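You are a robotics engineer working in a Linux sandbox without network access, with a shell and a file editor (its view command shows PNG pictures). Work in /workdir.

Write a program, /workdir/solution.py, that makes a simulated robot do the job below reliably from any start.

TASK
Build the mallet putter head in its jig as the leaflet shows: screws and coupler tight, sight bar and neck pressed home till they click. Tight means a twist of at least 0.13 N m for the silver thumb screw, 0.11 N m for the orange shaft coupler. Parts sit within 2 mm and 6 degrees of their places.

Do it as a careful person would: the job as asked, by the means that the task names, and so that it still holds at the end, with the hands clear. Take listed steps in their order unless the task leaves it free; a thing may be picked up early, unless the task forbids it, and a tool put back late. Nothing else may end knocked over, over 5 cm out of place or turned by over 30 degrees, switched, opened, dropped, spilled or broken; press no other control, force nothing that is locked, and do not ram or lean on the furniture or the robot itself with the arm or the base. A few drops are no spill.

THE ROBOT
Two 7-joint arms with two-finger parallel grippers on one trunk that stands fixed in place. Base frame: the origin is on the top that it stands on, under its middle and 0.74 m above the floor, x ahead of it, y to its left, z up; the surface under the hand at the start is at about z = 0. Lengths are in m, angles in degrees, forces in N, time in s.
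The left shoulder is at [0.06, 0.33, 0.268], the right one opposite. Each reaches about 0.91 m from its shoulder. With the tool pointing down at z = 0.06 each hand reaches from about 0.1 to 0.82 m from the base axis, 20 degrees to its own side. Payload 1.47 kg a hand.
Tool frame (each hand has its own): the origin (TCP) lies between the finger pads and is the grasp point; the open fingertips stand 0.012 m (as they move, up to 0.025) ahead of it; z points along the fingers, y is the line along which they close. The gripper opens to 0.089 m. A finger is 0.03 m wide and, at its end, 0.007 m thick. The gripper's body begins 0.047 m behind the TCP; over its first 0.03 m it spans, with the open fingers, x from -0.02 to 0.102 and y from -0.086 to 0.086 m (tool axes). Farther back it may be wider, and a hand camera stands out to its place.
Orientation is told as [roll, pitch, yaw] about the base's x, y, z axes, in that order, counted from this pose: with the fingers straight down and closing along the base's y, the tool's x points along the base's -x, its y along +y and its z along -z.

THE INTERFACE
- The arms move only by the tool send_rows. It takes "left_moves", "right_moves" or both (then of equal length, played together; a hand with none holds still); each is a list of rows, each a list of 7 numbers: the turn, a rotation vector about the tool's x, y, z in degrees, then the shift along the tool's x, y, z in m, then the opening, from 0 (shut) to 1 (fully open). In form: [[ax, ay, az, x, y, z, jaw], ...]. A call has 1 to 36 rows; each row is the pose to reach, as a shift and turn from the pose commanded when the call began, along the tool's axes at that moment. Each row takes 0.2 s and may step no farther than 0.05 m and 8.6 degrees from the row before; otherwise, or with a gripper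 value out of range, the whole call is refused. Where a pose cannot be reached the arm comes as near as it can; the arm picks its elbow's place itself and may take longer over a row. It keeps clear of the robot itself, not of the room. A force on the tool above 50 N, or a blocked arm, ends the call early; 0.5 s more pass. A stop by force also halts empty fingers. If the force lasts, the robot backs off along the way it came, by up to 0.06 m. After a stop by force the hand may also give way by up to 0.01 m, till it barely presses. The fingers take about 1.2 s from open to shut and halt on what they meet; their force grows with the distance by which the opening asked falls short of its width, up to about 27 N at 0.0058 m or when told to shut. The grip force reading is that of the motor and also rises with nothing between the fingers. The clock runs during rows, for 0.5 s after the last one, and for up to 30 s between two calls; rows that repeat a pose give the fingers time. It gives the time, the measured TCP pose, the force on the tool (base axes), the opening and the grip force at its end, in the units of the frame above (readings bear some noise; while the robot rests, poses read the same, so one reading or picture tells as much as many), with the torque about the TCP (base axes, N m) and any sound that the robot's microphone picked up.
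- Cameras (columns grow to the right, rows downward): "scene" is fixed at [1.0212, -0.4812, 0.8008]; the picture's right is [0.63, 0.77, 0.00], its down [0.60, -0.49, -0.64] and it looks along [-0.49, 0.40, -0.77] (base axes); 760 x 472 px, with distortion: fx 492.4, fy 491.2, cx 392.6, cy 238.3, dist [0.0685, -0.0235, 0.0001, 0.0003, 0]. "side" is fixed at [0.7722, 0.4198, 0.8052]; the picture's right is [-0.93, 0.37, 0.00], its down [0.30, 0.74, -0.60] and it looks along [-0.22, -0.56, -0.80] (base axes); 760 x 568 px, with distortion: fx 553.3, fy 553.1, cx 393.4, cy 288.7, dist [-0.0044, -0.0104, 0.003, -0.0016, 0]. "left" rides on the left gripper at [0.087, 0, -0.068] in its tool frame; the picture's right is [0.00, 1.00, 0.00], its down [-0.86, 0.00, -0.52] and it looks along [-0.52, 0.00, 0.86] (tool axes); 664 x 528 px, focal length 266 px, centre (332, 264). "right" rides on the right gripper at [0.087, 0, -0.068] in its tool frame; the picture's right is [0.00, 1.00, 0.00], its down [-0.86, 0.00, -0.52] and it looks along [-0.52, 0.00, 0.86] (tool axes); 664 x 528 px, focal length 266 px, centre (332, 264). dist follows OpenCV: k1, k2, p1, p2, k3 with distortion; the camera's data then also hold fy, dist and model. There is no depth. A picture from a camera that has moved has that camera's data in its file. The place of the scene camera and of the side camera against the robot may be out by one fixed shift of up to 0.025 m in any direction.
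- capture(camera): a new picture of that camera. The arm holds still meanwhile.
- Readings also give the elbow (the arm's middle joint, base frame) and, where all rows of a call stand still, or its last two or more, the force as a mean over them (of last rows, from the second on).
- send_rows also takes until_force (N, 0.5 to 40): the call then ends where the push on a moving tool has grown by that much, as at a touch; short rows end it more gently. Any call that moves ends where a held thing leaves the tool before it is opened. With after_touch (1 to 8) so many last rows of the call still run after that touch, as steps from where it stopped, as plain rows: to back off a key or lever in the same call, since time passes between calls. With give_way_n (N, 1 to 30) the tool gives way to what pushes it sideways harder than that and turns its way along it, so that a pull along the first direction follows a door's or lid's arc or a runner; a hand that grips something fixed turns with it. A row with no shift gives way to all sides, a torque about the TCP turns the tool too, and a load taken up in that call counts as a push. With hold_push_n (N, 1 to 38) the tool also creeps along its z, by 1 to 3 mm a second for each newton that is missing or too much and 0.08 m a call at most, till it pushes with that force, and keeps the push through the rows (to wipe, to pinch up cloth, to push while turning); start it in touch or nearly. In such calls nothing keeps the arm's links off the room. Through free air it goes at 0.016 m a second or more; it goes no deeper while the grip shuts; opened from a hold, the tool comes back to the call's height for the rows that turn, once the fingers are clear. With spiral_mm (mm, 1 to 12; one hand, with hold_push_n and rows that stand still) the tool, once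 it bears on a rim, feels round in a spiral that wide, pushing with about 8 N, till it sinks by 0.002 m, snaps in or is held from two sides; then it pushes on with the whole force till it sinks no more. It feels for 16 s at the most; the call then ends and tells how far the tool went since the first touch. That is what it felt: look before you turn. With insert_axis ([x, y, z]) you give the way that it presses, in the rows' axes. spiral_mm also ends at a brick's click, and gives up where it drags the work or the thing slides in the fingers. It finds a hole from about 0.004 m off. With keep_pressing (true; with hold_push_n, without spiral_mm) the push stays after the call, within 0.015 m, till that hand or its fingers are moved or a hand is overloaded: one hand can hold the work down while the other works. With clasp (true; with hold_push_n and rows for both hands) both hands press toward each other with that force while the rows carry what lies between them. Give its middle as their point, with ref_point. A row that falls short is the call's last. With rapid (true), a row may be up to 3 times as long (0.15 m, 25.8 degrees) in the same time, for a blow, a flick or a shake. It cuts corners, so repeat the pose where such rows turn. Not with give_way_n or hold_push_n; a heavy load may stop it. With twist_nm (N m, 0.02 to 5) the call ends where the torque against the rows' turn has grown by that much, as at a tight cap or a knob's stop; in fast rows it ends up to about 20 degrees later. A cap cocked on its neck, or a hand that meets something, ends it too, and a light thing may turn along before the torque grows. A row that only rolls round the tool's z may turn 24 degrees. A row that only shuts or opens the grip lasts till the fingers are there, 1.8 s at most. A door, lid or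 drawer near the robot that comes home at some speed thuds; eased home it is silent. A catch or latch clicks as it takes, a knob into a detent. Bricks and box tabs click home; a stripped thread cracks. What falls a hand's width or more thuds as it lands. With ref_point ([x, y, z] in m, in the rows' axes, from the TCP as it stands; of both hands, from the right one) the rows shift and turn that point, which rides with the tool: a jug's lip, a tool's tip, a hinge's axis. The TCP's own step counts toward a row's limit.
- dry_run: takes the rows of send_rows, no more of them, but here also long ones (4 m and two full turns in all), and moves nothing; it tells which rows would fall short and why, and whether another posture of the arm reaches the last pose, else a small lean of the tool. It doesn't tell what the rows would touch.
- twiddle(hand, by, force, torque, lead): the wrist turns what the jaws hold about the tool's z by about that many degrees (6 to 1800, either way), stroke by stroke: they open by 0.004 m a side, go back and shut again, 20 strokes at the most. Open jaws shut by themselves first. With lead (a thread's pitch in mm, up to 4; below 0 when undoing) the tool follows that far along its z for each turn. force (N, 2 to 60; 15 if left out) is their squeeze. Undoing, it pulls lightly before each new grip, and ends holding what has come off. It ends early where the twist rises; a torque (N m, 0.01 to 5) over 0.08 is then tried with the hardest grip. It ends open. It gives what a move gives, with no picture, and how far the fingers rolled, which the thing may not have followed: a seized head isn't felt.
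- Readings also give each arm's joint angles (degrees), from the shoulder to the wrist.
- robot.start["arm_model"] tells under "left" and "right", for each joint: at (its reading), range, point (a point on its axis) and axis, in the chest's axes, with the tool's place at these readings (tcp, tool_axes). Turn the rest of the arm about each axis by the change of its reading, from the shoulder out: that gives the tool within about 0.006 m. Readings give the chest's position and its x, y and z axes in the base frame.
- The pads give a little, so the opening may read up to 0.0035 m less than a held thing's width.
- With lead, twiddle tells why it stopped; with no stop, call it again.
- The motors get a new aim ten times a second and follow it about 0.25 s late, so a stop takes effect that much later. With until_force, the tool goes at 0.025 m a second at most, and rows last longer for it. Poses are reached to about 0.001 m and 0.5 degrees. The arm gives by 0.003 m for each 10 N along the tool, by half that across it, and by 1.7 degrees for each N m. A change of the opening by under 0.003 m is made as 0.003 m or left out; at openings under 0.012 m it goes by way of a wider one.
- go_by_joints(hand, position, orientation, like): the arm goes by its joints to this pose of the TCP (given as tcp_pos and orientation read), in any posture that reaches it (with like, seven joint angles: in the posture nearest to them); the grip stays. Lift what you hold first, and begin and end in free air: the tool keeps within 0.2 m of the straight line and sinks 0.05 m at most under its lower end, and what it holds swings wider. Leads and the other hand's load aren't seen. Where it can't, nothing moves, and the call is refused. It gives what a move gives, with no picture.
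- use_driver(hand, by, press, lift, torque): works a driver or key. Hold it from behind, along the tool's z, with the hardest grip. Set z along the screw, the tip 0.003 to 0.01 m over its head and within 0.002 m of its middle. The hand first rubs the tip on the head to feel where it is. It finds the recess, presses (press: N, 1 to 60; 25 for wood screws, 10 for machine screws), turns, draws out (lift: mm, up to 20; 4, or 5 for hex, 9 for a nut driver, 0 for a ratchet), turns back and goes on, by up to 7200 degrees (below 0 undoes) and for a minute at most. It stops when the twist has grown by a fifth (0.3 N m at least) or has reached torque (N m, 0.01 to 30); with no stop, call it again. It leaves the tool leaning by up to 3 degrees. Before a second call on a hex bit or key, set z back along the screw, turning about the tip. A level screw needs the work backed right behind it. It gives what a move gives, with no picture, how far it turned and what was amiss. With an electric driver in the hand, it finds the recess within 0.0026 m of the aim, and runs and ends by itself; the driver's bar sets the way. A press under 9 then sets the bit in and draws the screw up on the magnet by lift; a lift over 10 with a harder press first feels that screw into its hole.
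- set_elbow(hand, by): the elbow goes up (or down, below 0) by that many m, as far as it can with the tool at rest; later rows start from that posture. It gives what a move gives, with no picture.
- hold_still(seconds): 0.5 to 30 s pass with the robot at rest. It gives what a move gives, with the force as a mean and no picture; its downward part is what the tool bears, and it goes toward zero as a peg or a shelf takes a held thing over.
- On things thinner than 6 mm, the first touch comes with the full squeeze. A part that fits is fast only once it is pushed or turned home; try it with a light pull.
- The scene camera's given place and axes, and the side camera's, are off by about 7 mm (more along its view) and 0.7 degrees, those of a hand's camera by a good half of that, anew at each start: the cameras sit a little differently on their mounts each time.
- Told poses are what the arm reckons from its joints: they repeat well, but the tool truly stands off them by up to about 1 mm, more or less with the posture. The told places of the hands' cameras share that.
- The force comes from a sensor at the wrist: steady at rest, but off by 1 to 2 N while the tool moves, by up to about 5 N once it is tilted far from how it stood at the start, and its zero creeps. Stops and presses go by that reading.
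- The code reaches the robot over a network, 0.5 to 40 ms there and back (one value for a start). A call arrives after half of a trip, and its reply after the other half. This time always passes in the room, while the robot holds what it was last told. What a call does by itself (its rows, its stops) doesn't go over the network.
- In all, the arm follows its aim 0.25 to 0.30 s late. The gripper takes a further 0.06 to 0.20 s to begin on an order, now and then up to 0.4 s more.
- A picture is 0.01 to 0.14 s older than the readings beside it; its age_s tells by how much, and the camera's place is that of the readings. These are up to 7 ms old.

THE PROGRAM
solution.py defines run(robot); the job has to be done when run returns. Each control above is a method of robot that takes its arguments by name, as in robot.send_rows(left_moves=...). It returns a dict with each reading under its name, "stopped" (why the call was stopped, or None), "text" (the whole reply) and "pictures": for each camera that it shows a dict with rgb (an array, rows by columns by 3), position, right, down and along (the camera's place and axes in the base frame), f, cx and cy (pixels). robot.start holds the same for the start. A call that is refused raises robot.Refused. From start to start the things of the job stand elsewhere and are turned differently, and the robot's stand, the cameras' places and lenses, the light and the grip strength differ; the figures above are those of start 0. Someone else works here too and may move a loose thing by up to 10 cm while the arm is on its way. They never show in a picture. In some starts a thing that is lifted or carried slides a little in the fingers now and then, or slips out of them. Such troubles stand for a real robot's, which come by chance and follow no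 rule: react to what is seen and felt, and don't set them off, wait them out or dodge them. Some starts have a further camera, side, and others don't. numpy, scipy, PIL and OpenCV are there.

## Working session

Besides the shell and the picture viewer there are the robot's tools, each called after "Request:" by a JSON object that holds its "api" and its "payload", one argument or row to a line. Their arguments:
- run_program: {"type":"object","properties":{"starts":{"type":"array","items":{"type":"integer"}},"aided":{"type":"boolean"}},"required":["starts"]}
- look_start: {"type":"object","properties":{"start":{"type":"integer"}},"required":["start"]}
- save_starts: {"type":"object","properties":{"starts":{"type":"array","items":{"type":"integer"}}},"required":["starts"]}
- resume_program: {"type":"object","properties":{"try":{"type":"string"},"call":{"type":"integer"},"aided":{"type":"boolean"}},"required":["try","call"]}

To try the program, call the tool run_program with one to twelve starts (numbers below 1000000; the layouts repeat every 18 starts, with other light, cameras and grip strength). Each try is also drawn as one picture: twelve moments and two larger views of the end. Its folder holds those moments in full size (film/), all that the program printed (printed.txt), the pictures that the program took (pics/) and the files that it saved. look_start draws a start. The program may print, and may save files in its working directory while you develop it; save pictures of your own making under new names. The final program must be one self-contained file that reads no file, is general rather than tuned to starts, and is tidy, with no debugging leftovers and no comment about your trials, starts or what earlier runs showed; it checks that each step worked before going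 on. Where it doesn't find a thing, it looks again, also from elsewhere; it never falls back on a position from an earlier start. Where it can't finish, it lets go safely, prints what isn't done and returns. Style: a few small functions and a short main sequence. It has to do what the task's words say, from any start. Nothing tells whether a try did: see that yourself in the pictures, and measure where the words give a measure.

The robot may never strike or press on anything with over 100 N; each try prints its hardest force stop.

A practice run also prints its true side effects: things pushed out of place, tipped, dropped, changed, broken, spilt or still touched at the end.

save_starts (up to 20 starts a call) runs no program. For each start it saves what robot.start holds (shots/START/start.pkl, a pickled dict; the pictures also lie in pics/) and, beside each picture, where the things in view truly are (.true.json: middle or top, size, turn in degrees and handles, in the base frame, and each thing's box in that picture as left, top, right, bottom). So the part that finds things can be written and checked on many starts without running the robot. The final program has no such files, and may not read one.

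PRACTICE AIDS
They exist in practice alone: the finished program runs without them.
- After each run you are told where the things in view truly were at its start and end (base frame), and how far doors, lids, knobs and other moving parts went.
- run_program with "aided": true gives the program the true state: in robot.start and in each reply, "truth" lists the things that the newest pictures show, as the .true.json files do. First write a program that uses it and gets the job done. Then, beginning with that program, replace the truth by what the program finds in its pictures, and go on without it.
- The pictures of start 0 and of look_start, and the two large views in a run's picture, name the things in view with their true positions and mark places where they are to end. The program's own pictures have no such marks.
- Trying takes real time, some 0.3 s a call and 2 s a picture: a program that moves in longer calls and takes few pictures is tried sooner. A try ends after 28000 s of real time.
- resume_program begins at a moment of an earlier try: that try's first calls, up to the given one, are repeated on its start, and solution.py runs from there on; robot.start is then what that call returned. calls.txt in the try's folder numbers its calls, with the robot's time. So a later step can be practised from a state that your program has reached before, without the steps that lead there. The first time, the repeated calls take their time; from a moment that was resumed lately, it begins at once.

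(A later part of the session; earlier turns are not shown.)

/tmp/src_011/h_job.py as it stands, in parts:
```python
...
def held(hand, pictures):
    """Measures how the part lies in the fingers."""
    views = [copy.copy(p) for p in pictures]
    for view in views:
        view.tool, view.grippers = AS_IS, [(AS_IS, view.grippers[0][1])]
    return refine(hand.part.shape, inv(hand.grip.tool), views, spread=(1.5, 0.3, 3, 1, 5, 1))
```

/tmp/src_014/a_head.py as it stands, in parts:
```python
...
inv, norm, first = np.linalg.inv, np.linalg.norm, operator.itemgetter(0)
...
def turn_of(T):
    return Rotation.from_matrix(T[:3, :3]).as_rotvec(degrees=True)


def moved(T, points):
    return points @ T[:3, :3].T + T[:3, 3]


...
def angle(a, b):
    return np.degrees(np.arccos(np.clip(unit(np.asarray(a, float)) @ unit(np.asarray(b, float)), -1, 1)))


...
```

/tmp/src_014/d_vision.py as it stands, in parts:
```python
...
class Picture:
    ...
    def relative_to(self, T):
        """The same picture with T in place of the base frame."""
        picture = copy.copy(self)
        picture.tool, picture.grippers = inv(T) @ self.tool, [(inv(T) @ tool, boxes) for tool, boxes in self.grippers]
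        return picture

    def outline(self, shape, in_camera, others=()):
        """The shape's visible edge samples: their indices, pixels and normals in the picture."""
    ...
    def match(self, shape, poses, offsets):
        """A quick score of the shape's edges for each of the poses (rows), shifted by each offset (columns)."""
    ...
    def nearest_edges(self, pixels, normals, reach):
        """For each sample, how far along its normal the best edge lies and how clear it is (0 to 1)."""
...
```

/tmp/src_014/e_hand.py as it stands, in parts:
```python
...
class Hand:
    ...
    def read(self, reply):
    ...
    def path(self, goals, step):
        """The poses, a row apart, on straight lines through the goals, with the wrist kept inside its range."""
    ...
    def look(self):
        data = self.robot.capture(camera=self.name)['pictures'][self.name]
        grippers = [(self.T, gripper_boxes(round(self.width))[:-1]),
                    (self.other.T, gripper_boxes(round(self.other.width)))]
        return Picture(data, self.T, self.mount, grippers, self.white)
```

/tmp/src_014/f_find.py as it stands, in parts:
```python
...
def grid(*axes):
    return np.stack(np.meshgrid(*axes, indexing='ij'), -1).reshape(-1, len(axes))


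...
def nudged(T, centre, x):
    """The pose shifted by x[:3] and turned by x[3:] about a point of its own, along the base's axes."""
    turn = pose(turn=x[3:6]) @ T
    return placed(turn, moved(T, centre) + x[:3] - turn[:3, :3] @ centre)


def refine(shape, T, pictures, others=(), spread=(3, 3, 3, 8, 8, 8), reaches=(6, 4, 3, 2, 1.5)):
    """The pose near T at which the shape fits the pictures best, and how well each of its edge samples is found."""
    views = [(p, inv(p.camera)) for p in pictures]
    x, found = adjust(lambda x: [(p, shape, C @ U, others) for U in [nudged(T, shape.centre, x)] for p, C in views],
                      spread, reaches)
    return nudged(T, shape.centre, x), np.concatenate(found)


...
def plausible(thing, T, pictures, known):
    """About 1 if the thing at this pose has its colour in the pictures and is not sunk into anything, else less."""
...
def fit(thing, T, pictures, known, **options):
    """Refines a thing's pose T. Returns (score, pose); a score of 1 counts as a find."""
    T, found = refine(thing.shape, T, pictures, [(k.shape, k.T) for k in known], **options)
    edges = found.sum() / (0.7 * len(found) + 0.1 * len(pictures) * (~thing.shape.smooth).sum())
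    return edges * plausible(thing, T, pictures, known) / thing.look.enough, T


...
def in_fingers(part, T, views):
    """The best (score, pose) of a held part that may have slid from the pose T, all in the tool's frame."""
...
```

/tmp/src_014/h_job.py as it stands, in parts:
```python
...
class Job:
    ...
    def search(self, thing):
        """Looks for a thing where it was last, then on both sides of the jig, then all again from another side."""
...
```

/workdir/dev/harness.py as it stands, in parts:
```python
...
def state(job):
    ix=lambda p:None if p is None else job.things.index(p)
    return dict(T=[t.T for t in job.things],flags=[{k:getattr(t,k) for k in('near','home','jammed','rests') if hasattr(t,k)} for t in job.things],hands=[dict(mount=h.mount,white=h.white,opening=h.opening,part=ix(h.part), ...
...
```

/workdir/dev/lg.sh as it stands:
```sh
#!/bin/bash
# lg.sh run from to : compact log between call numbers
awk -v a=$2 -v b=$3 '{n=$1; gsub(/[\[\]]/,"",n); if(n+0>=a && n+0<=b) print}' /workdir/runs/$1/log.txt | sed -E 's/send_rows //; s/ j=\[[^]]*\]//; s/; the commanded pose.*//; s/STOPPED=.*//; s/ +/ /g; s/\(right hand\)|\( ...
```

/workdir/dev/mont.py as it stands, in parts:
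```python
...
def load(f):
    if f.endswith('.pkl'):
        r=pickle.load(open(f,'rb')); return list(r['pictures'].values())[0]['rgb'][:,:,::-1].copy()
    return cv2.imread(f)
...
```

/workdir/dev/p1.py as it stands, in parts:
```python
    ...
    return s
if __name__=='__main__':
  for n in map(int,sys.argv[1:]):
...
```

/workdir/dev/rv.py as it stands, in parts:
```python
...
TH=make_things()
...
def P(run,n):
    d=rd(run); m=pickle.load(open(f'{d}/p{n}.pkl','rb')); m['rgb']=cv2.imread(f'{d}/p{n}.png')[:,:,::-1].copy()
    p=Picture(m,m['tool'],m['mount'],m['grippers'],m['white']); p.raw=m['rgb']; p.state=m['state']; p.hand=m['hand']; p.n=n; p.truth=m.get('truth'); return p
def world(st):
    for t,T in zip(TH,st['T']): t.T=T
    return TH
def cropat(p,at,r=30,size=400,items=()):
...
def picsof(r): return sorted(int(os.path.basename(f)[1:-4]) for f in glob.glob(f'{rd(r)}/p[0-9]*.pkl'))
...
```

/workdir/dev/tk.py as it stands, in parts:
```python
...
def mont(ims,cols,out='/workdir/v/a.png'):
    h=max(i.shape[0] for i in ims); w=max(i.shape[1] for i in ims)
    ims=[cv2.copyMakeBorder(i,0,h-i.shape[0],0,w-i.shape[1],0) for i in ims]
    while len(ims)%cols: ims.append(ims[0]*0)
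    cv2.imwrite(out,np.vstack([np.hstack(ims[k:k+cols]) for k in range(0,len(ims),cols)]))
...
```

View /workdir/v/a.png

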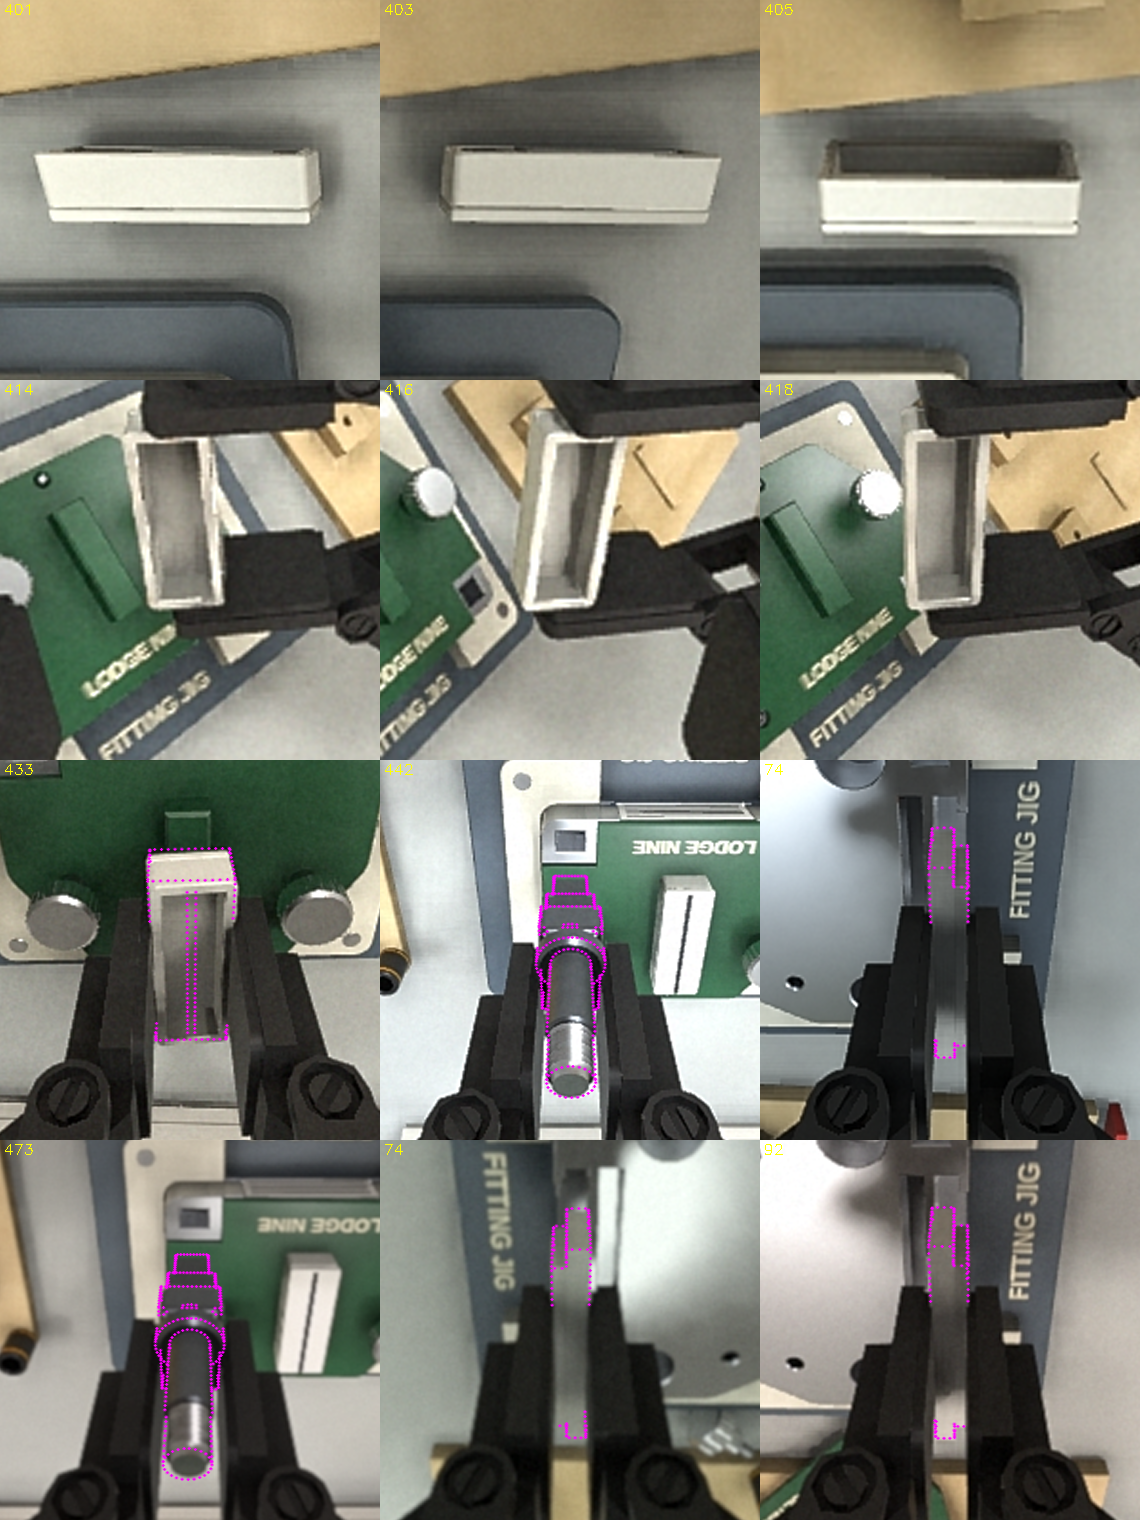

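```bash
cd /workdir; python3 - <<'E'
import re,glob,numpy as np
for d in sorted(glob.glob('runs/01[24]_*')):
    for l in open(d+'/log.txt'):
        m=re.search(r'\[(\d+)\] in_fingers (.*) (\S+) slid \[(.*?)\] \[(.*?)\]',l)
        if m:
            a=np.array(m[4].split(),float); b=np.array(m[5].split(),float)
            if float(m[3])>.55 and (np.linalg.norm(a)>1.8 or np.linalg.norm(b)>5): print(d[5:],m[1],m[2],m[3],a,b)
E
dev/lg.sh 014_start35 100 215 190 | grep -v CHECKP | grep -v ' w=8[89]' | sed -E 's/ M=\[[^]]*\]//' | grep -v 'find'
```

```text
012_start0 393 thumb screw 0.76 [-2.8 -0.2  6.1] [ -0.1 -13.9  -0. ]
012_start0 497 thumb screw 0.97 [ 3.2 -0.1  2.7] [-0.2 12.7  0. ]
012_start0 533 thumb screw 0.74 [0.1 0.6 0.1] [ 0.9 13.6 -0.1]
012_start12 828 coupler 0.90 [-2.4  0.  -1.4] [ 0.1  2.2 -0. ]
014_start12 229 gold weight 1.09 [-0.1 -0.3  0.1] [ 0.  -5.9  0.1]
014_start25 276 crown 1.04 [-0.2  0.2  2.4] [0.2 1.5 0.3]
014_start26 192 gold weight 1.18 [-1.9  0.1  1.7] [-0.1  3.6  0. ]
014_start26 308 thumb screw 0.88 [-2.1  0.   4.5] [ 0.1  0.2 -0. ]
014_start34 419 sight bar 0.56 [ 2.1  0.1 -1.5] [-0.2  3.1 -0.2]
014_start35 78 face insert 0.68 [-0.8  0.3  2.7] [ 0.2  4.3 -0.7]
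014_start35 123 damper 1.16 [ 3.2 -0.2  5.8] [-0.7 14.5  1.2]
014_start35 165 damper 1.10 [3.  0.1 2.6] [-0.4 15.4  0.1]
014_start35 264 blue weight 1.09 [-0.1  0.9  1.4] [ 0.  -5.  -0.2]
014_start35 367 crown 0.74 [-0.1  0.1  4. ] [ 0.3  2.1 -0. ]
[103] check face insert 1.53 [-0. 0.8 -0.5] [-0.3 -1.5 -0. ] home False
 104 t=166.5 l p=[517. 40.3 63.6] o=[ 0. 0. 179.9] F=[ 0. -0.2 0.3] w=0.0/18.3 
 105 t=167.7 l {'until_force': 4} p=[516.6 40.1 55.5] o=[ 0. -0.1 179.9] F=[-0.4 -0.1 1.1] w=0.0/18.4 stopped in row 2 : FORCE
 106 t=169.1 l p=[516.4 39.8 95.2] o=[ 0. 0. 180.] F=[ 0.1 -0.2 0.1] w=0.0/18.1 
[106] pressed face insert top at 55.6
 107 t=172.6 l p=[499.3 410.5 300.4] o=[ -0.2 0. -89.9] F=[ 0.2 -0.1 -0.2] w=0.0/18.3 
[107] grip damper right 3.6 w5+8 tilt0 at[ 0. -12.5 33.4] final=True -> None
[113] locate damper 1.65 [ 408. -361.1 0. ] tilt 0.7 yaw 174.7 moved [0.2 0.2 0.3]
[113] way up [ 407.9 -361. 0. ] tilt 0.0 yaw 174.7
[113] grip damper right 3.5 w5+8 tilt0 at[ 0. 12.5 33.4] final=True -> None
 114 t=182.8 r p=[ 405.9 -373.5 58.4] o=[ 0. 0.2 -95.3] F=[-0.1 0.4 0.2] w=43.2/1.8 
 115 t=184.5 r {'until_force': 5} p=[ 406.8 -373.6 33.7] o=[ 0. 0.2 -95.3] F=[-0.1 0.1 0.1] w=12.7/0.0 
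 116 t=186.1 r p=[ 406.7 -373.6 33.6] o=[ 0. 0.2 -95.3] F=[-0.1 0. 0.1] w=4.7/26.8 
 117 t=187.4 r p=[ 406.9 -373.5 54. ] o=[ 0. 0.2 -95.3] F=[-0.1 0.1 -0.3] w=4.7/26.8 
 118 t=191.2 r p=[545.7 -31.6 79.1] o=[ 0.1 0.1 -89.7] F=[ 0. 0.2 -0.1] w=4.7/26.5 
 120 t=192.8 r p=[465.9 -32. 80.3] o=[ -0.2 -0.3 -90.3] F=[ 0. 0.2 -0.2] w=4.7/26.3 
 122 t=194.0 r p=[505.7 27.6 80.2] o=[ -0.2 -0.4 -90.2] F=[0. 0.1 0. ] w=4.7/26.3 
[123] refine in line_up share 0.54 n=2938 moved [-0. -0.9 0.2] [-0.1 -0.1 0. ] [479.9 39.4 0.3] tilt 0.1 yaw 0.0
[123] in_fingers damper 1.16 slid [ 3.2 -0.2 5.8] [-0.7 14.5 1.2]
 124 t=200.8 r p=[505.1 47.7 77.6] o=[ -1.1 -14.2 91.5] F=[-0.8 0.1 0. ] w=4.7/26.7 
[124] tool [504.8 46.8 57.4] short 3
 125 t=202.3 r {'until_force': 4} p=[504.9 47. 60.2] o=[ -0.8 -14.6 91.4] F=[ 0.1 0. -0.2] w=4.7/26.5 
 126 t=203.6 r p=[504.9 47. 60.1] o=[ -0.8 -14.6 91.4] F=[-0.6 0. 0. ] w=12.7/0.0 
 127 t=204.9 r p=[504.4 36.8 99.1] o=[ -0.9 -14.6 91.4] F=[-0.7 0.4 -0.3] w=12.7/0.1 
 128 t=206.1 r p=[460.2 68.7 76.4] o=[-0.3 -0.1 91.4] F=[-0.1 0.4 0.1] w=84.5/0.0 
[133] check damper 0.87 [-0.2 -0. 14.1] [-0.1 0.1 0.4] home False
[133] FAILED Failed('the damper is not in its seat')
[149] grip damper left 9.2 w5+8 tilt12 at[ 0. 9.8 34.9] final=True -> None
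[155] locate damper 1.18 [505.7 48.7 24. ] tilt 17.4 yaw 0.3 moved [0.6 3.2 0.8]
[155] way up [505.7 48.7 24. ] tilt 17.4 yaw 0.3
[155] grip damper left 8.5 w5+8 tilt12 at[ 0. 9.8 34.9] final=True -> None
 156 t=243.8 l p=[502. 45.7 85.6] o=[-3.5 -4.8 90.4] F=[ 0.7 -0.2 0.3] w=38.0/1.4 
 157 t=245.6 l {'until_force': 5} p=[503.4 47.9 60.1] o=[-3.2 -5.3 90.5] F=[0.2 0. 0. ] w=13.2/0.1 
 158 t=247.1 l p=[503.4 47.9 60. ] o=[-3.1 -5.3 90.5] F=[ 0.2 0. -0.1] w=4.7/26.7 
 159 t=248.4 l p=[503.1 47.8 80.1] o=[-3.2 -5.2 90.5] F=[ 0.3 0. -0.3] w=4.7/26.3 
 160 t=250.6 l p=[465.3 107.8 77.4] o=[-0.1 12.1 90.1] F=[ 0.4 -0.1 0.1] w=4.7/26.3 
 162 t=251.8 l p=[545.4 108.2 78. ] o=[-0.1 12.1 90.1] F=[0.4 0. 0.1] w=4.7/26.4 
 164 t=253.5 l p=[505.2 49.8 81.4] o=[-0.1 12.1 90.1] F=[0.5 0. 0. ] w=4.7/26.8 
[165] refine in line_up share 0.54 n=2930 moved [-0.3 0.7 -0.1] [-0. -0. -0.] [479.5 40.1 -0. ] tilt 0.1 yaw -0.0
[165] in_fingers damper 1.10 slid [3. 0.1 2.6] [-0.4 15.4 0.1]
 166 t=255.8 l p=[505. 45.5 74.3] o=[-0.5 -3.4 90.2] F=[ 0.3 -0.2 0.2] w=4.7/26.4 
[166] tool [505.2 45.3 54.3] short 4
 167 t=257.3 l {'until_force': 4} p=[505.5 46.1 59.9] o=[-0.5 -3.5 90.1] F=[0.5 0.2 0.9] w=4.7/26.3 stopped in row 2 : FORCE
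 168 t=258.4 l p=[505.5 46.1 59.8] o=[-0.5 -3.5 90.1] F=[0.4 0. 0.3] w=12.7/0.1 
 169 t=259.8 l p=[505.3 43.7 99.8] o=[-0.5 -3.4 90.1] F=[ 0.7 -0.1 -0.1] w=12.7/0.0 
[175] check damper 0.80 [ 0.1 -0. 6.9] [0.6 1.6 0.5] home False
 176 t=268.1 l p=[505.6 39.8 70.8] o=[ -0.1 0. -180. ] F=[ 0.4 -0.2 -0.1] w=0.0/17.8 
 177 t=269.2 l {'until_force': 4} p=[504.9 40.1 64.4] o=[ -0.1 0. -180. ] F=[0.7 0.1 0.9] w=0.0/18.2 stopped in row 1 : FORCE
 178 t=271.4 l {'hold_push_n': 10} p=[506.3 38.9 63.9] o=[ 0.1 0.2 180. ] F=[-1.9 0.7 9.9] w=0.0/17.9 
 179 t=273.5 l {'hold_push_n': 22} p=[507.6 37.8 63.4] o=[ 0.1 0.4 180. ] F=[-5.2 3.7 22.1] w=0.0/17.9 
 180 t=275.7 l {'hold_push_n': 30} p=[508.3 37.2 63.1] o=[ 0.1 0.5 -180. ] F=[-7.9 4.8 30.4] w=0.0/17.9 
 181 t=277.8 l {'hold_push_n': 38} p=[509.4 36.2 63. ] o=[ 0.3 0.6 -180. ] F=[-10.7 5.7 39.2] w=0.0/17.9 
 182 t=279.2 l p=[505.5 39.7 79.5] o=[ -0.1 0. -180. ] F=[ 0.6 0. -0.1] w=0.0/18.0 
[182] FAILED Failed('the damper does not go down')
 183 t=280.7 l p=[505.3 39.3 125. ] o=[ 0. 0.1 180. ] F=[0.5 0. 0. ] w=0.0/18.1 
 184 t=284.4 l p=[500.9 409.5 301. ] o=[ -0.2 0.2 -90.1] F=[ 0.5 -0.2 -0.3] w=0.0/17.6 
[184] grip damper left 6.9 w5+8 tilt0 at[ 0. 0. 36.4] final=True -> None
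[190] locate damper 1.15 [504.8 48.2 24.3] tilt 16.6 yaw -0.1 moved [-0.9 5.9 2. ]
[190] way up [504.8 48.2 24.3] tilt 16.6 yaw -0.1
[190] grip damper left 6.8 w5+8 tilt12 at[ 0. 13.4 32.6] final=True -> None
 191 t=300.1 l p=[503.1 49.5 84.3] o=[ 1.3 4.7 -89.9] F=[ 0.8 -0.3 -0.3] w=13.2/0.0 
 192 t=301.9 l {'until_force': 5} p=[504.4 52. 59. ] o=[ 1.3 4.8 -90. ] F=[ 0.6 -0.1 0. ] w=13.2/0.0 
 193 t=303.2 l p=[504.2 51.8 59.1] o=[ 1.1 4.6 -90. ] F=[ 1.1 -0.7 0.5] w=5.3/26.3 
 194 t=304.6 l p=[504.5 51.9 79.6] o=[ 1.1 4.6 -90. ] F=[ 0.6 -0.2 -0.3] w=5.3/26.3 
 195 t=306.7 l p=[545.7 -5.2 85.9] o=[ -0.1 -11.9 -90. ] F=[ 0.7 0. -0.2] w=5.3/26.2 
 197 t=307.9 l p=[464.8 -4.6 85.5] o=[ -0.2 -11.9 -89.9] F=[ 0.6 -0.2 -0.1] w=5.3/26.9 
 199 t=309.3 l p=[505.5 53.7 79.2] o=[ -0.1 -11.9 -89.9] F=[ 0.5 -0.4 -0.2] w=5.3/26.8 
[200] refine in line_up share 0.50 n=3060 moved [-0.3 0.1 -0.3] [-0.1 -0.2 0.1] [479.3 40.2 -0.3] tilt 0.2 yaw 0.1
[200] in_fingers damper 1.05 slid [-0.1 -0.3 -0. ] [ 0.2 -0.1 0.4]
 201 t=315.9 l p=[505. 27. 67.] o=[ -0.1 -11.9 90.2] F=[ 0.5 -0.3 -0.2] w=5.3/26.5 
[201] tool [505. 26.8 47.4] short 13
 202 t=317.0 l {'until_force': 4} p=[504.8 26.8 63.4] o=[ -0.1 -12. 90.2] F=[ 0.5 -0.4 0.7] w=4.7/25.8 stopped in row 2 : FORCE
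 203 t=334.1 l {'hold_push_n': 8, 'spiral_mm': 4} p=[503.6 22.6 58.5] o=[ -1.1 -11.3 91.1] F=[16.6 -0.7 3. ] w=5.3/26.5 the left tool went since the first touch: [-0.0
 204 t=335.9 l p=[504. 22.7 59. ] o=[ -1.2 -11.2 91.1] F=[1.6 0. 1.4] w=12.7/0.1 
 205 t=337.2 l p=[492.7 13.6 91.8] o=[ 0.5 -11.9 90.8] F=[ 0.7 -0.3 0. ] w=12.7/0.1 
[211] check damper 0.78 [-0.6 -0.6 1.2] [ 0.5 -0.3 0.3] home False
 212 t=345.5 l p=[505.1 40. 65. ] o=[ 0.1 -0.1 -180. ] F=[ 0.7 -0.2 -0.1] w=0.0/22.0 
 213 t=346.8 l {'until_force': 4} p=[505.2 40.6 55.4] o=[ 0.1 -0.1 -180. ] F=[ 0.4 -0.3 1.7] w=0.0/22.4 stopped in row 2 : FORCE
 214 t=348.1 l p=[505. 40.6 95.1] o=[ 0.1 -0.1 -180. ] F=[ 0.9 -0.3 -0.1] w=0.0/23.0 
[214] pressed damper top at 55.6
 215 t=351.7 l p=[499.9 410.3 301.2] o=[ 0.1 -0.1 -89.8] F=[ 0.7 -0.3 -0.1] w=0.0/22.5 
```

```bash
cd /workdir; cat > /tmp/a.py <<'E'
exec(open('/workdir/dev/rv.py').read())
ims=[]
for R,n in (('014_start35',123),('014_start35',165),('014_start35',200),('014_start35',78),('014_start35',367)):
    p=P(R,n); W=world(p.state); h=p.state['hands'][p.hand=='right']; part=W[h['part']]; T=inv(h['grip'][1])
    if n==78: continue
    s,U=in_fingers(part,T,[p.relative_to(p.tool)]); s0,U0=fit(part,T,[p.relative_to(p.tool)],[],spread=(1.5, 1, 2, 1.5, 4, 1.5)); print(n,s,s0,moved(U0,part.shape.centre)-moved(T,part.shape.centre),turn_of(U0@inv(T)))
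    c=moved(p.tool@T,part.shape.centre)
    ims+=[cropat(p,c,45,400),cropat(p,c,45,400,[(part.shape,p.tool@T)]),cropat(p,c,45,400,[(part.shape,p.tool@U)])]
mont(ims,3)
E
timeout 200 python3 /tmp/a.py
```

```text
123 1.1643163563018375 1.1386128660545514 [-0.01 -0.06 -0.27] [-0.49  0.41  0.93]
165 1.0962329623038298 1.0453631292399752 [0.33 0.08 0.38] [-0.41  0.95  0.12]
200 1.0539108705714408 1.0539108705714408 [-0.1  -0.25 -0.04] [ 0.23 -0.09  0.42]Traceback (most recent call last):
  File "/tmp/a.py", line 4, in <module>
    p=P(R,n); W=world(p.state); h=p.state['hands'][p.hand=='right']; part=W[h['part']]; T=inv(h['grip'][1])
  File "<string>", line 7, in P
FileNotFoundError: [Errno 2] No such file or directory: '/workdir/runs/014_start35/p78.pkl'
```

```bash
cd /workdir; sed -i "s/,('014_start35',78)//" /tmp/a.py; timeout 200 python3 /tmp/a.py
```

```text
123 1.1643163563018375 1.1386128660545514 [-0.01 -0.06 -0.27] [-0.49  0.41  0.93]
165 1.0962329623038298 1.0453631292399752 [0.33 0.08 0.38] [-0.41  0.95  0.12]
200 1.0539108705714408 1.0539108705714408 [-0.1  -0.25 -0.04] [ 0.23 -0.09  0.42]
367 0.7448785308560661 0.7417302047725827 [0.31 0.21 1.21] [0.06 0.49 0.47]
```

View /workdir/v/a.png

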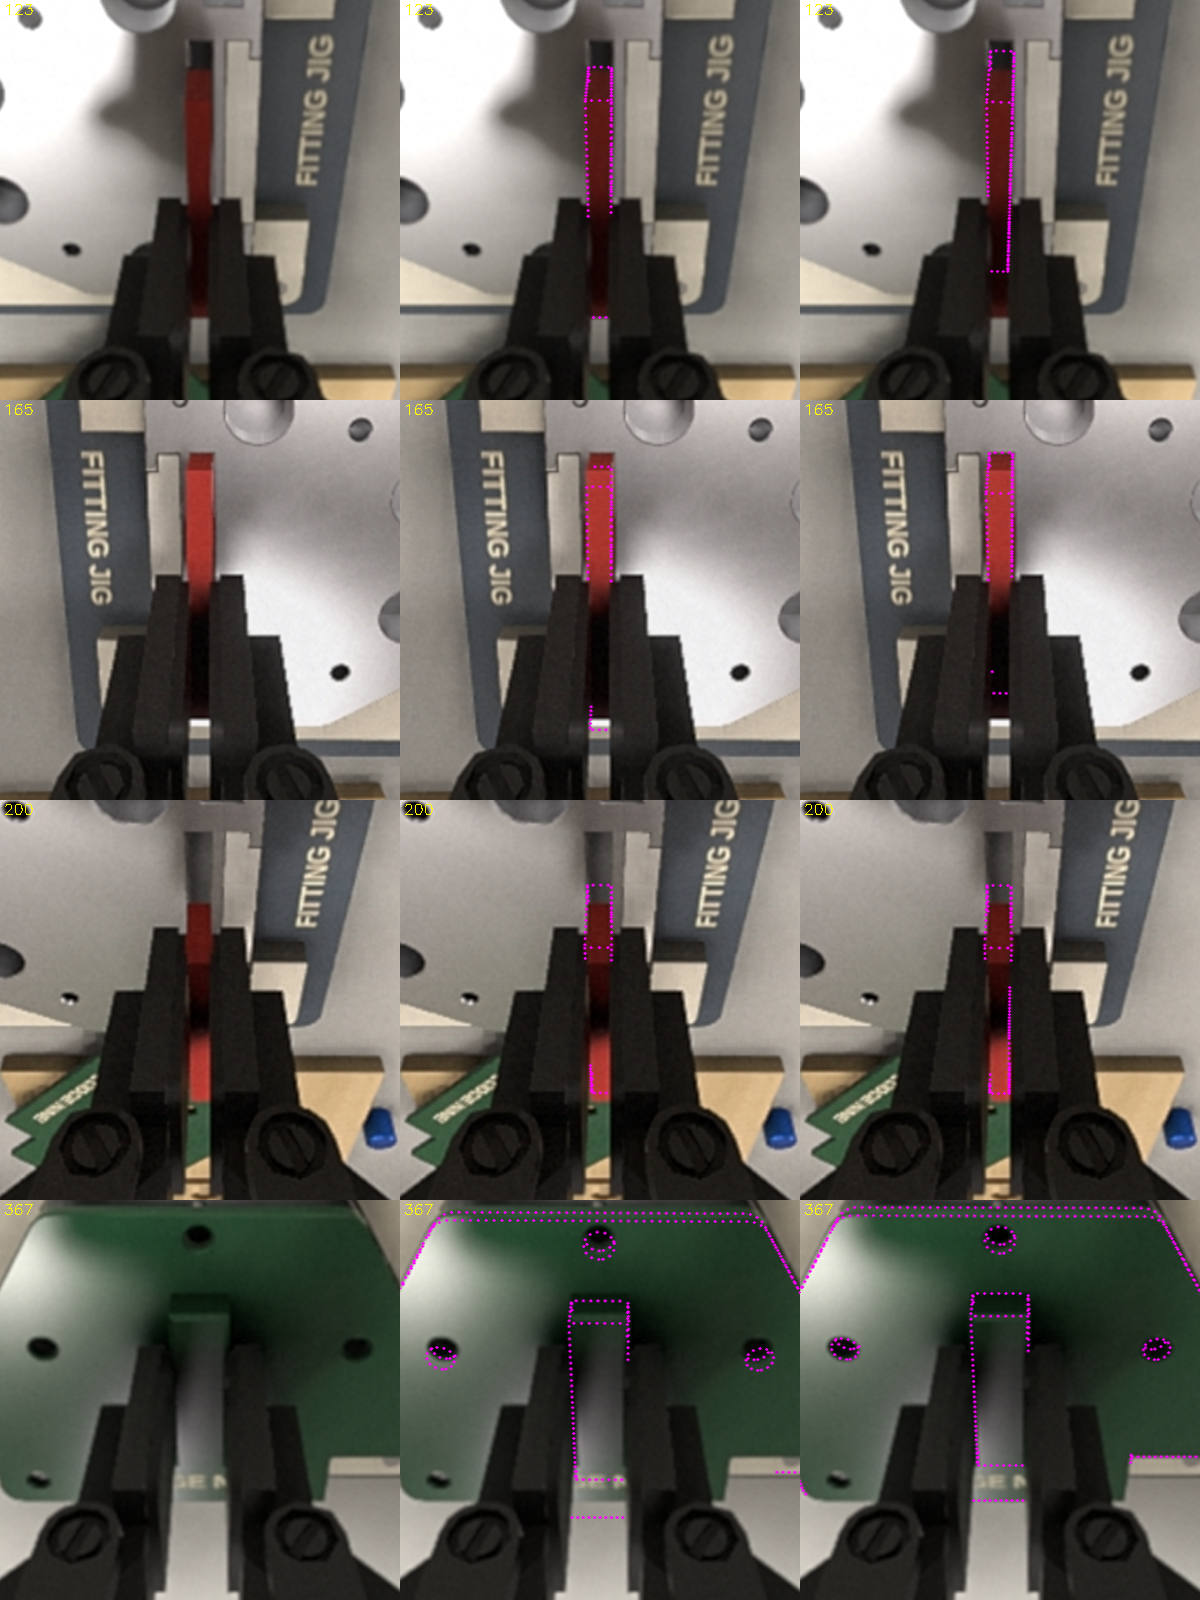

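```bash
cd /workdir; cat > dev/held.py <<'E'
# collects in-hand cases with truth: (run, call, part index, expected T in tool frame, views, true slide)
exec(open('/workdir/dev/rv.py').read())
def cases(pattern='/workdir/runs/01[24]_*'):
    for d in sorted(glob.glob(pattern)):
        R=os.path.basename(d); lines=open(d+'/log.txt').read().split('\n'); pics=picsof(R)
        for k,l in enumerate(lines):
            m=re.match(r'\[(\d+)\] in_fingers',l)
            if not m: continue
            own='line_up' in lines[k-1]; ns=[n for n in pics if n<=int(m[1])][-(1 if own else 3):]
            st=pickle.load(open(f'{d}/p{ns[-1]}.pkl','rb')); hi=[i for i,h in enumerate(st['state']['hands']) if h['part'] is not None][0]; h=st['state']['hands'][hi]
            tool=st['tool'] if own else st['grippers'][1][0]; part=TH[h['part']]; T=inv(h['grip'][1]); c=moved(tool@T,part.shape.centre)
            tr=[t for t in st['truth'] or [] if part.name.split()[-1] in t['name'] and 'board' not in t['name']]
            tr=min(tr,key=lambda t:norm(np.array(t['centre'])*1e3-c),default=None)
            off=None if tr is None or norm(np.array(tr['centre'])*1e3-c)>15 else (np.array(tr['centre'])*1e3-c)@tool[:3,:3]
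            yield dict(run=R,n=int(m[1]),ns=ns,own=own,part=h['part'],T=T,tool=tool,off=off,tilt=tr and tr.get('tilt'),etilt=angle((tool@T)[:3,2],Z),line=l,width=h['grip'][2])
if __name__=='__main__':
    C=list(cases()); pickle.dump(C,open('/workdir/dev/held.pkl','wb')); print(len(C),sum(c['off'] is not None for c in C))
    for c in C:
        if c['off'] is not None and (norm(c['off'])>2.2 or c['own'] and abs(c['tilt']-c['etilt'])>3): print(c['run'][2:],'own' if c['own'] else 'ho ',c['off'].round(1),c['tilt'],round(c['etilt']),c['line'].replace('in_fingers ',''))
E
timeout 300 python3 dev/held.py
```

```text
222 222
2_start0 own [-0.1  0.7 -0.1] 4 0 [191] gold weight 1.36 slid [-0.2  0.2  0.2] [ 0.2  1.7 -0. ]
2_start0 own [-1.1  1.   4.6] 11 0 [393] thumb screw 0.76 slid [-2.8 -0.2  6.1] [ -0.1 -13.9  -0. ]
2_start0 own [2.5 1.2 0.4] 19 0 [426] thumb screw 0.53 slid [-2.6  0.4  6. ] [ 0.1 13.8 -0. ]
2_start0 own [1.9 0.9 5.2] 15 0 [462] thumb screw 1.01 slid [ 0.3 -0.8  0.6] [-0.5  1.1  0. ]
2_start0 own [3.2 0.3 3.6] 15 0 [497] thumb screw 0.97 slid [ 3.2 -0.1  2.7] [-0.2 12.7  0. ]
2_start0 own [ 2.8 -0.8 -0.8] 18 0 [533] thumb screw 0.74 slid [0.1 0.6 0.1] [ 0.9 13.6 -0.1]
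2_start12 own [-0.4 -0.2  2.2] 0 0 [74] face insert 0.33 slid [0.4 0.2 0.3] [-0.6 -0.8 -0. ]
2_start12 own [-0.9 -0.1  1.3] 179 0 [196] blue weight 1.68 slid [-0.1 -0.1  1.2] [-0.2 -0.9 -0. ]
2_start12 own [-0.6 -0.4 -1.1] 175 0 [242] gold weight 1.41 slid [-0.4  0.1 -0.4] [-0.2  0.2  0. ]
2_start12 own [-0.8 -0.5 -0.8] 179 0 [770] ferrule 1.01 slid [-0.2  0.  -0.6] [-0.1 -0.7  0. ]
2_start12 own [-2.6 -0.1 -0.9] 2 0 [828] coupler 0.90 slid [-2.4  0.  -1.4] [ 0.1  2.2 -0. ]
2_start3 own [-0.3 -0.2  0.8] 177 0 [150] blue weight 1.51 slid [-0.6 -0.2  0.5] [0.1 1.  0. ]
2_start3 own [-0.4  0.9 -0.5] 4 0 [210] gold weight 1.61 slid [-0.3 -0.   0.2] [0. 2. 0.]
2_start4 own [-0.5  0.1 -1. ] 177 0 [195] gold weight 1.51 slid [-0.5 -0.1  0.1] [ 0.3  2.5 -0. ]
2_start9 own [ 1.  -0.1  0.7] 177 0 [134] blue weight 1.47 slid [-0.3  0.   0.6] [-0.2  0.8  0. ]
2_start9 own [-1.3  0.7  1. ] 4 0 [163] blue weight 1.46 slid [-0.3  0.1  0.5] [-0.   1.4  0. ]
2_start9 own [-0.6  1.3 -0.3] 5 0 [513] thumb screw 1.12 slid [-0.   0.1  0.4] [0.  1.1 0. ]
4_start12 own [ 0.9 -0.2  0.9] 177 0 [196] blue weight 1.44 slid [0.4 0.2 0.8] [ 0.  -2.8  0. ]
4_start12 own [-0.8 -0.3  1.5] 175 0 [242] gold weight 1.45 slid [0.3 0.  1.3] [ 0.  0. -0.]
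4_start12 own [-0.6  0.2 -0.6] 179 0 [551] ferrule 0.95 slid [-0.2  0.1 -0.3] [-0.2 -0.9  0. ]
4_start25 own [-0.4 -0.2  1.1] 180 0 [507] ferrule 0.92 slid [-0.4  0.2  0.7] [-0.2 -1.8  0. ]
4_start26 own [-0.2 -0.   2.4] 3 0 [308] thumb screw 0.88 slid [-2.1  0.   4.5] [ 0.1  0.2 -0. ]
4_start26 own [ 1.1  1.  -0.5] 5 0 [461] thumb screw 1.37 slid [0.2 0.  0.7] [ 0.4  2.9 -0. ]
4_start28 own [-0.8 -0.1 -0.7] 180 0 [191] gold weight 1.42 slid [ 0.1 -0.2 -0.3] [-0.4 -2.3 -0. ]
4_start32 own [-0.2  0.  -0.5] 179 0 [239] blue weight 1.38 slid [-0.7  0.   0.3] [-0.   2.5  0. ]
4_start34 own [-0.7 -0.2  2.2] 1 0 [74] face insert 0.75 slid [ 0.5 -0.1 -0.3] [ 0.4 -1.2 -0.5]
4_start34 own [-0.5  0.6 -0.9] 176 0 [433] sight bar 0.38 slid [-0.2  0.2 -0.5] [ 0.4  2.1 -0.7]
4_start34 own [-0.8  0.4 -2.2] 180 0 [444] sight bar 0.35 slid [ 0.1 -0.2 -0.8] [-0.1  1.3  0.1]
4_start34 own [-0.3 -0.5 -2.3] 180 0 [455] sight bar 0.35 slid [-2.4 -0.5  6.6] [-0.3 14.8 -0.2]
4_start35 ho  [ 0.8 -0.2  4.3] 58 60 [78] face insert 0.68 slid [-0.8  0.3  2.7] [ 0.2  4.3 -0.7]
4_start35 own [ 3.9 -0.7  0.5] 0 0 [165] damper 1.10 slid [3.  0.1 2.6] [-0.4 15.4  0.1]
4_start35 own [-4.3  0.5  0.8] 1 0 [200] damper 1.05 slid [-0.1 -0.3 -0. ] [ 0.2 -0.1  0.4]
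4_start35 ho  [-0.2  0.4  2.4] 133 133 [264] blue weight 1.09 slid [-0.1  0.9  1.4] [ 0.  -5.  -0.2]
4_start35 own [-0.1  1.  -0.1] 175 0 [277] blue weight 1.67 slid [-0.3  0.   0.1] [-0.1  1.4  0. ]
4_start35 own [-0.3 -1.5  1.1] 180 0 [308] gold weight 1.30 slid [ 0.6 -0.3  0.6] [-0.2 -1.  -0. ]
4_start35 own [0.8 1.3 3.1] 2 0 [367] crown 0.74 slid [-0.1  0.1  4. ] [ 0.3  2.1 -0. ]
```

```bash
cd /workdir; cat dev/par.sh; cat > dev/held1.py <<'E'
# refines all hypotheses for own-camera cases with perturbed expectations; stores features
exec(open('/workdir/dev/rv.py').read())
import time
C=[c for c in pickle.load(open('/workdir/dev/held.pkl','rb')) if c['own']]; k=int(sys.argv[1]); out=[]
rng=np.random.default_rng(k)
for c in C[k::2]:
    part=TH[c['part']]; S=part.shape; p=P(c['run'],c['ns'][0]); v=p.relative_to(p.tool); res=[]
    for pert in ((0,0,0),(0,-4,0),(rng.choice([-3.5,3.5]),-1,0),(0,0,rng.choice([-13,13]))):
        T=nudged(c['T'],S.centre,np.array([pert[0],0,pert[1],0,pert[2],0.])); rows=[]
        for x,z,tilt in grid((0,3,-3),(0,3,6),(0,15,-15)):
            U,found=refine(S,nudged(T,S.centre,np.array([x,0,z,0,tilt,0.])),[v],spread=(1.5,1,2,1.5,4,1.5))
            index,pixels,normals=v.outline(S,inv(v.camera)@U); miss,clear=v.nearest_edges(pixels,normals,1.5) if len(index) else (np.zeros(0),)*2
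            old=found.sum()/(0.7*len(found)+0.1*(~S.smooth).sum())/part.look.enough
            rows.append(dict(h=(x,z,tilt),U=U,old=old,col=plausible(part,U,[v],[]),f=clear*np.exp(-(miss/.9)**2),w=abs(normals[:,1]),a=abs(S.along[index]@U[1,:3]),dist=norm(moved(inv(v.camera)@U,S.points[index]),axis=1)))
        res.append((pert,T,rows))
    out.append((c,res))
pickle.dump(out,open(f'/tmp/held{k}.pkl','wb'))
E
time timeout 560 dev/par.sh dev/held1.py 0 1
```

```text
#!/bin/bash
# par.sh script "args1" "args2"
export OMP_NUM_THREADS=1 OPENBLAS_NUM_THREADS=1; cd /workdir
python3 $1 $2 > /tmp/a.txt 2>&1 & python3 $1 $3 > /tmp/b.txt 2>&1; wait; cat /tmp/a.txt /tmp/b.txt
real	1m11.194s
user	2m15.857s
sys	0m0.339s
```

```bash
cd /workdir; cat > dev/held2.py <<'E'
exec(open('/workdir/dev/rv.py').read())
D=sum((pickle.load(open(f'/tmp/held{k}.pkl','rb')) for k in(0,1)),[])
def evaluate(name,score,prior,thr,verbose=False,keep=lambda h:True):
    bad=np.zeros(4,int); per=collections.Counter(); n=0
    for c,res in D:
        S=TH[c['part']].shape
        if 'bar' in c['line'] and c['tilt']>90: continue
        n+=1
        tt=min(c['tilt'],180-c['tilt']); real=norm(c['off'])>2.3 or abs(tt-c['etilt'])>6
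        true=moved(c['T'],S.centre)+(c['off'] if real else 0)
        for k,(pert,T,rows) in enumerate(res):
            if real and k: continue
            s,U=max(((score(r)*prior(r,T,S),r['U']) for r in rows if keep(r['h'])),key=first)
            if s<thr or (norm(moved(U,S.centre)-moved(T,S.centre))<2.2 and norm(turn_of(inv(T)@U))<8): U=T
            e=moved(U,S.centre)-true; et=abs(angle((c['tool']@U)[:3,2],Z)-(tt if real else c['etilt']))
            if abs(e[0])>2 or abs(e[2])>2.8 or et>7:
                bad[k]+=1; per[TH[c['part']].name.split()[-1],k]+=1
                if verbose and k==0: print('   ',c['run'],c['n'],TH[c['part']].name,'real' if real else '',f'{s:.2f}',e,round(et))
    print(name,n,bad,dict((k,v) for k,v in sorted(per.items()) if v>2) if verbose else '')
flat=lambda q:(lambda r,T,S:q if any(r['h']) else 1)
def far(q,a=4,b=12): return lambda r,T,S:1-q*min(1,np.hypot(norm((moved(r['U'],S.centre)-moved(T,S.centre))*(1.5,1,1))/a,norm(turn_of(inv(T)@r['U']))/b))
if __name__=='__main__':
  evaluate('old',lambda r:r['old']*r['col'],flat(.82),.6,True)
  for base in (0,.1,.3):
    for cst in (2,6):
      for q in (.1,.2,.3):
        evaluate(f'w base{base} c{cst} q{q}',lambda r:(r['f']@(r['w']**2+base))/((r['w']**2+base).sum()+cst),far(q),.2)
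E
timeout 500 python3 dev/held2.py
```

```text
    012_start0 462 thumb screw real 1.04 [-1.92 -0.89 -5.19] 15
    012_start0 533 thumb screw real 0.79 [-2.73  1.4   0.88] 4
    014_start35 165 damper real 1.10 [-0.9   0.84  2.12] 15
    012_start0 426 thumb screw real 0.58 [-2.45 -1.22 -0.43] 19
    014_start35 123 damper  1.16 [ 3.18 -0.16  5.82] 14
    014_start35 200 damper real 1.05 [ 4.28 -0.52 -0.76] 1
old 168 [ 6 79 78 77] {('bar', 1): 10, ('bar', 2): 10, ('bar', 3): 4, ('damper', 0): 3, ('damper', 1): 15, ('damper', 2): 13, ('damper', 3): 13, ('ferrule', 1): 7, ('ferrule', 2): 4, ('ferrule', 3): 7, ('insert', 1): 16, ('insert', 2): 15, ('insert', 3): 15, ('neck', 1): 10, ('neck', 2): 10, ('neck', 3): 10, ('screw', 0): 3, ('screw', 1): 5, ('screw', 2): 4, ('screw', 3): 12, ('weight', 1): 14, ('weight', 2): 21, ('weight', 3): 16}
w base0 c2 q0.1 168 [16 48 32 44] 
w base0 c2 q0.2 168 [ 8 45 41 50] 
w base0 c2 q0.3 168 [ 2 45 50 64] 
w base0 c6 q0.1 168 [16 48 34 45] 
w base0 c6 q0.2 168 [ 8 46 44 53] 
w base0 c6 q0.3 168 [ 2 48 54 68] 
w base0.1 c2 q0.1 168 [13 42 31 35] 
w base0.1 c2 q0.2 168 [ 2 43 42 45] 
w base0.1 c2 q0.3 168 [ 1 43 53 62] 
w base0.1 c6 q0.1 168 [13 44 33 37] 
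w base0.1 c6 q0.2 168 [ 2 44 44 48] 
w base0.1 c6 q0.3 168 [ 1 43 54 63] 
w base0.3 c2 q0.1 168 [ 9 41 32 30] 
w base0.3 c2 q0.2 168 [ 2 40 45 41] 
w base0.3 c2 q0.3 168 [ 2 44 57 60] 
w base0.3 c6 q0.1 168 [ 9 41 32 30] 
w base0.3 c6 q0.2 168 [ 2 39 45 41] 
w base0.3 c6 q0.3 168 [ 2 44 57 60] 
```

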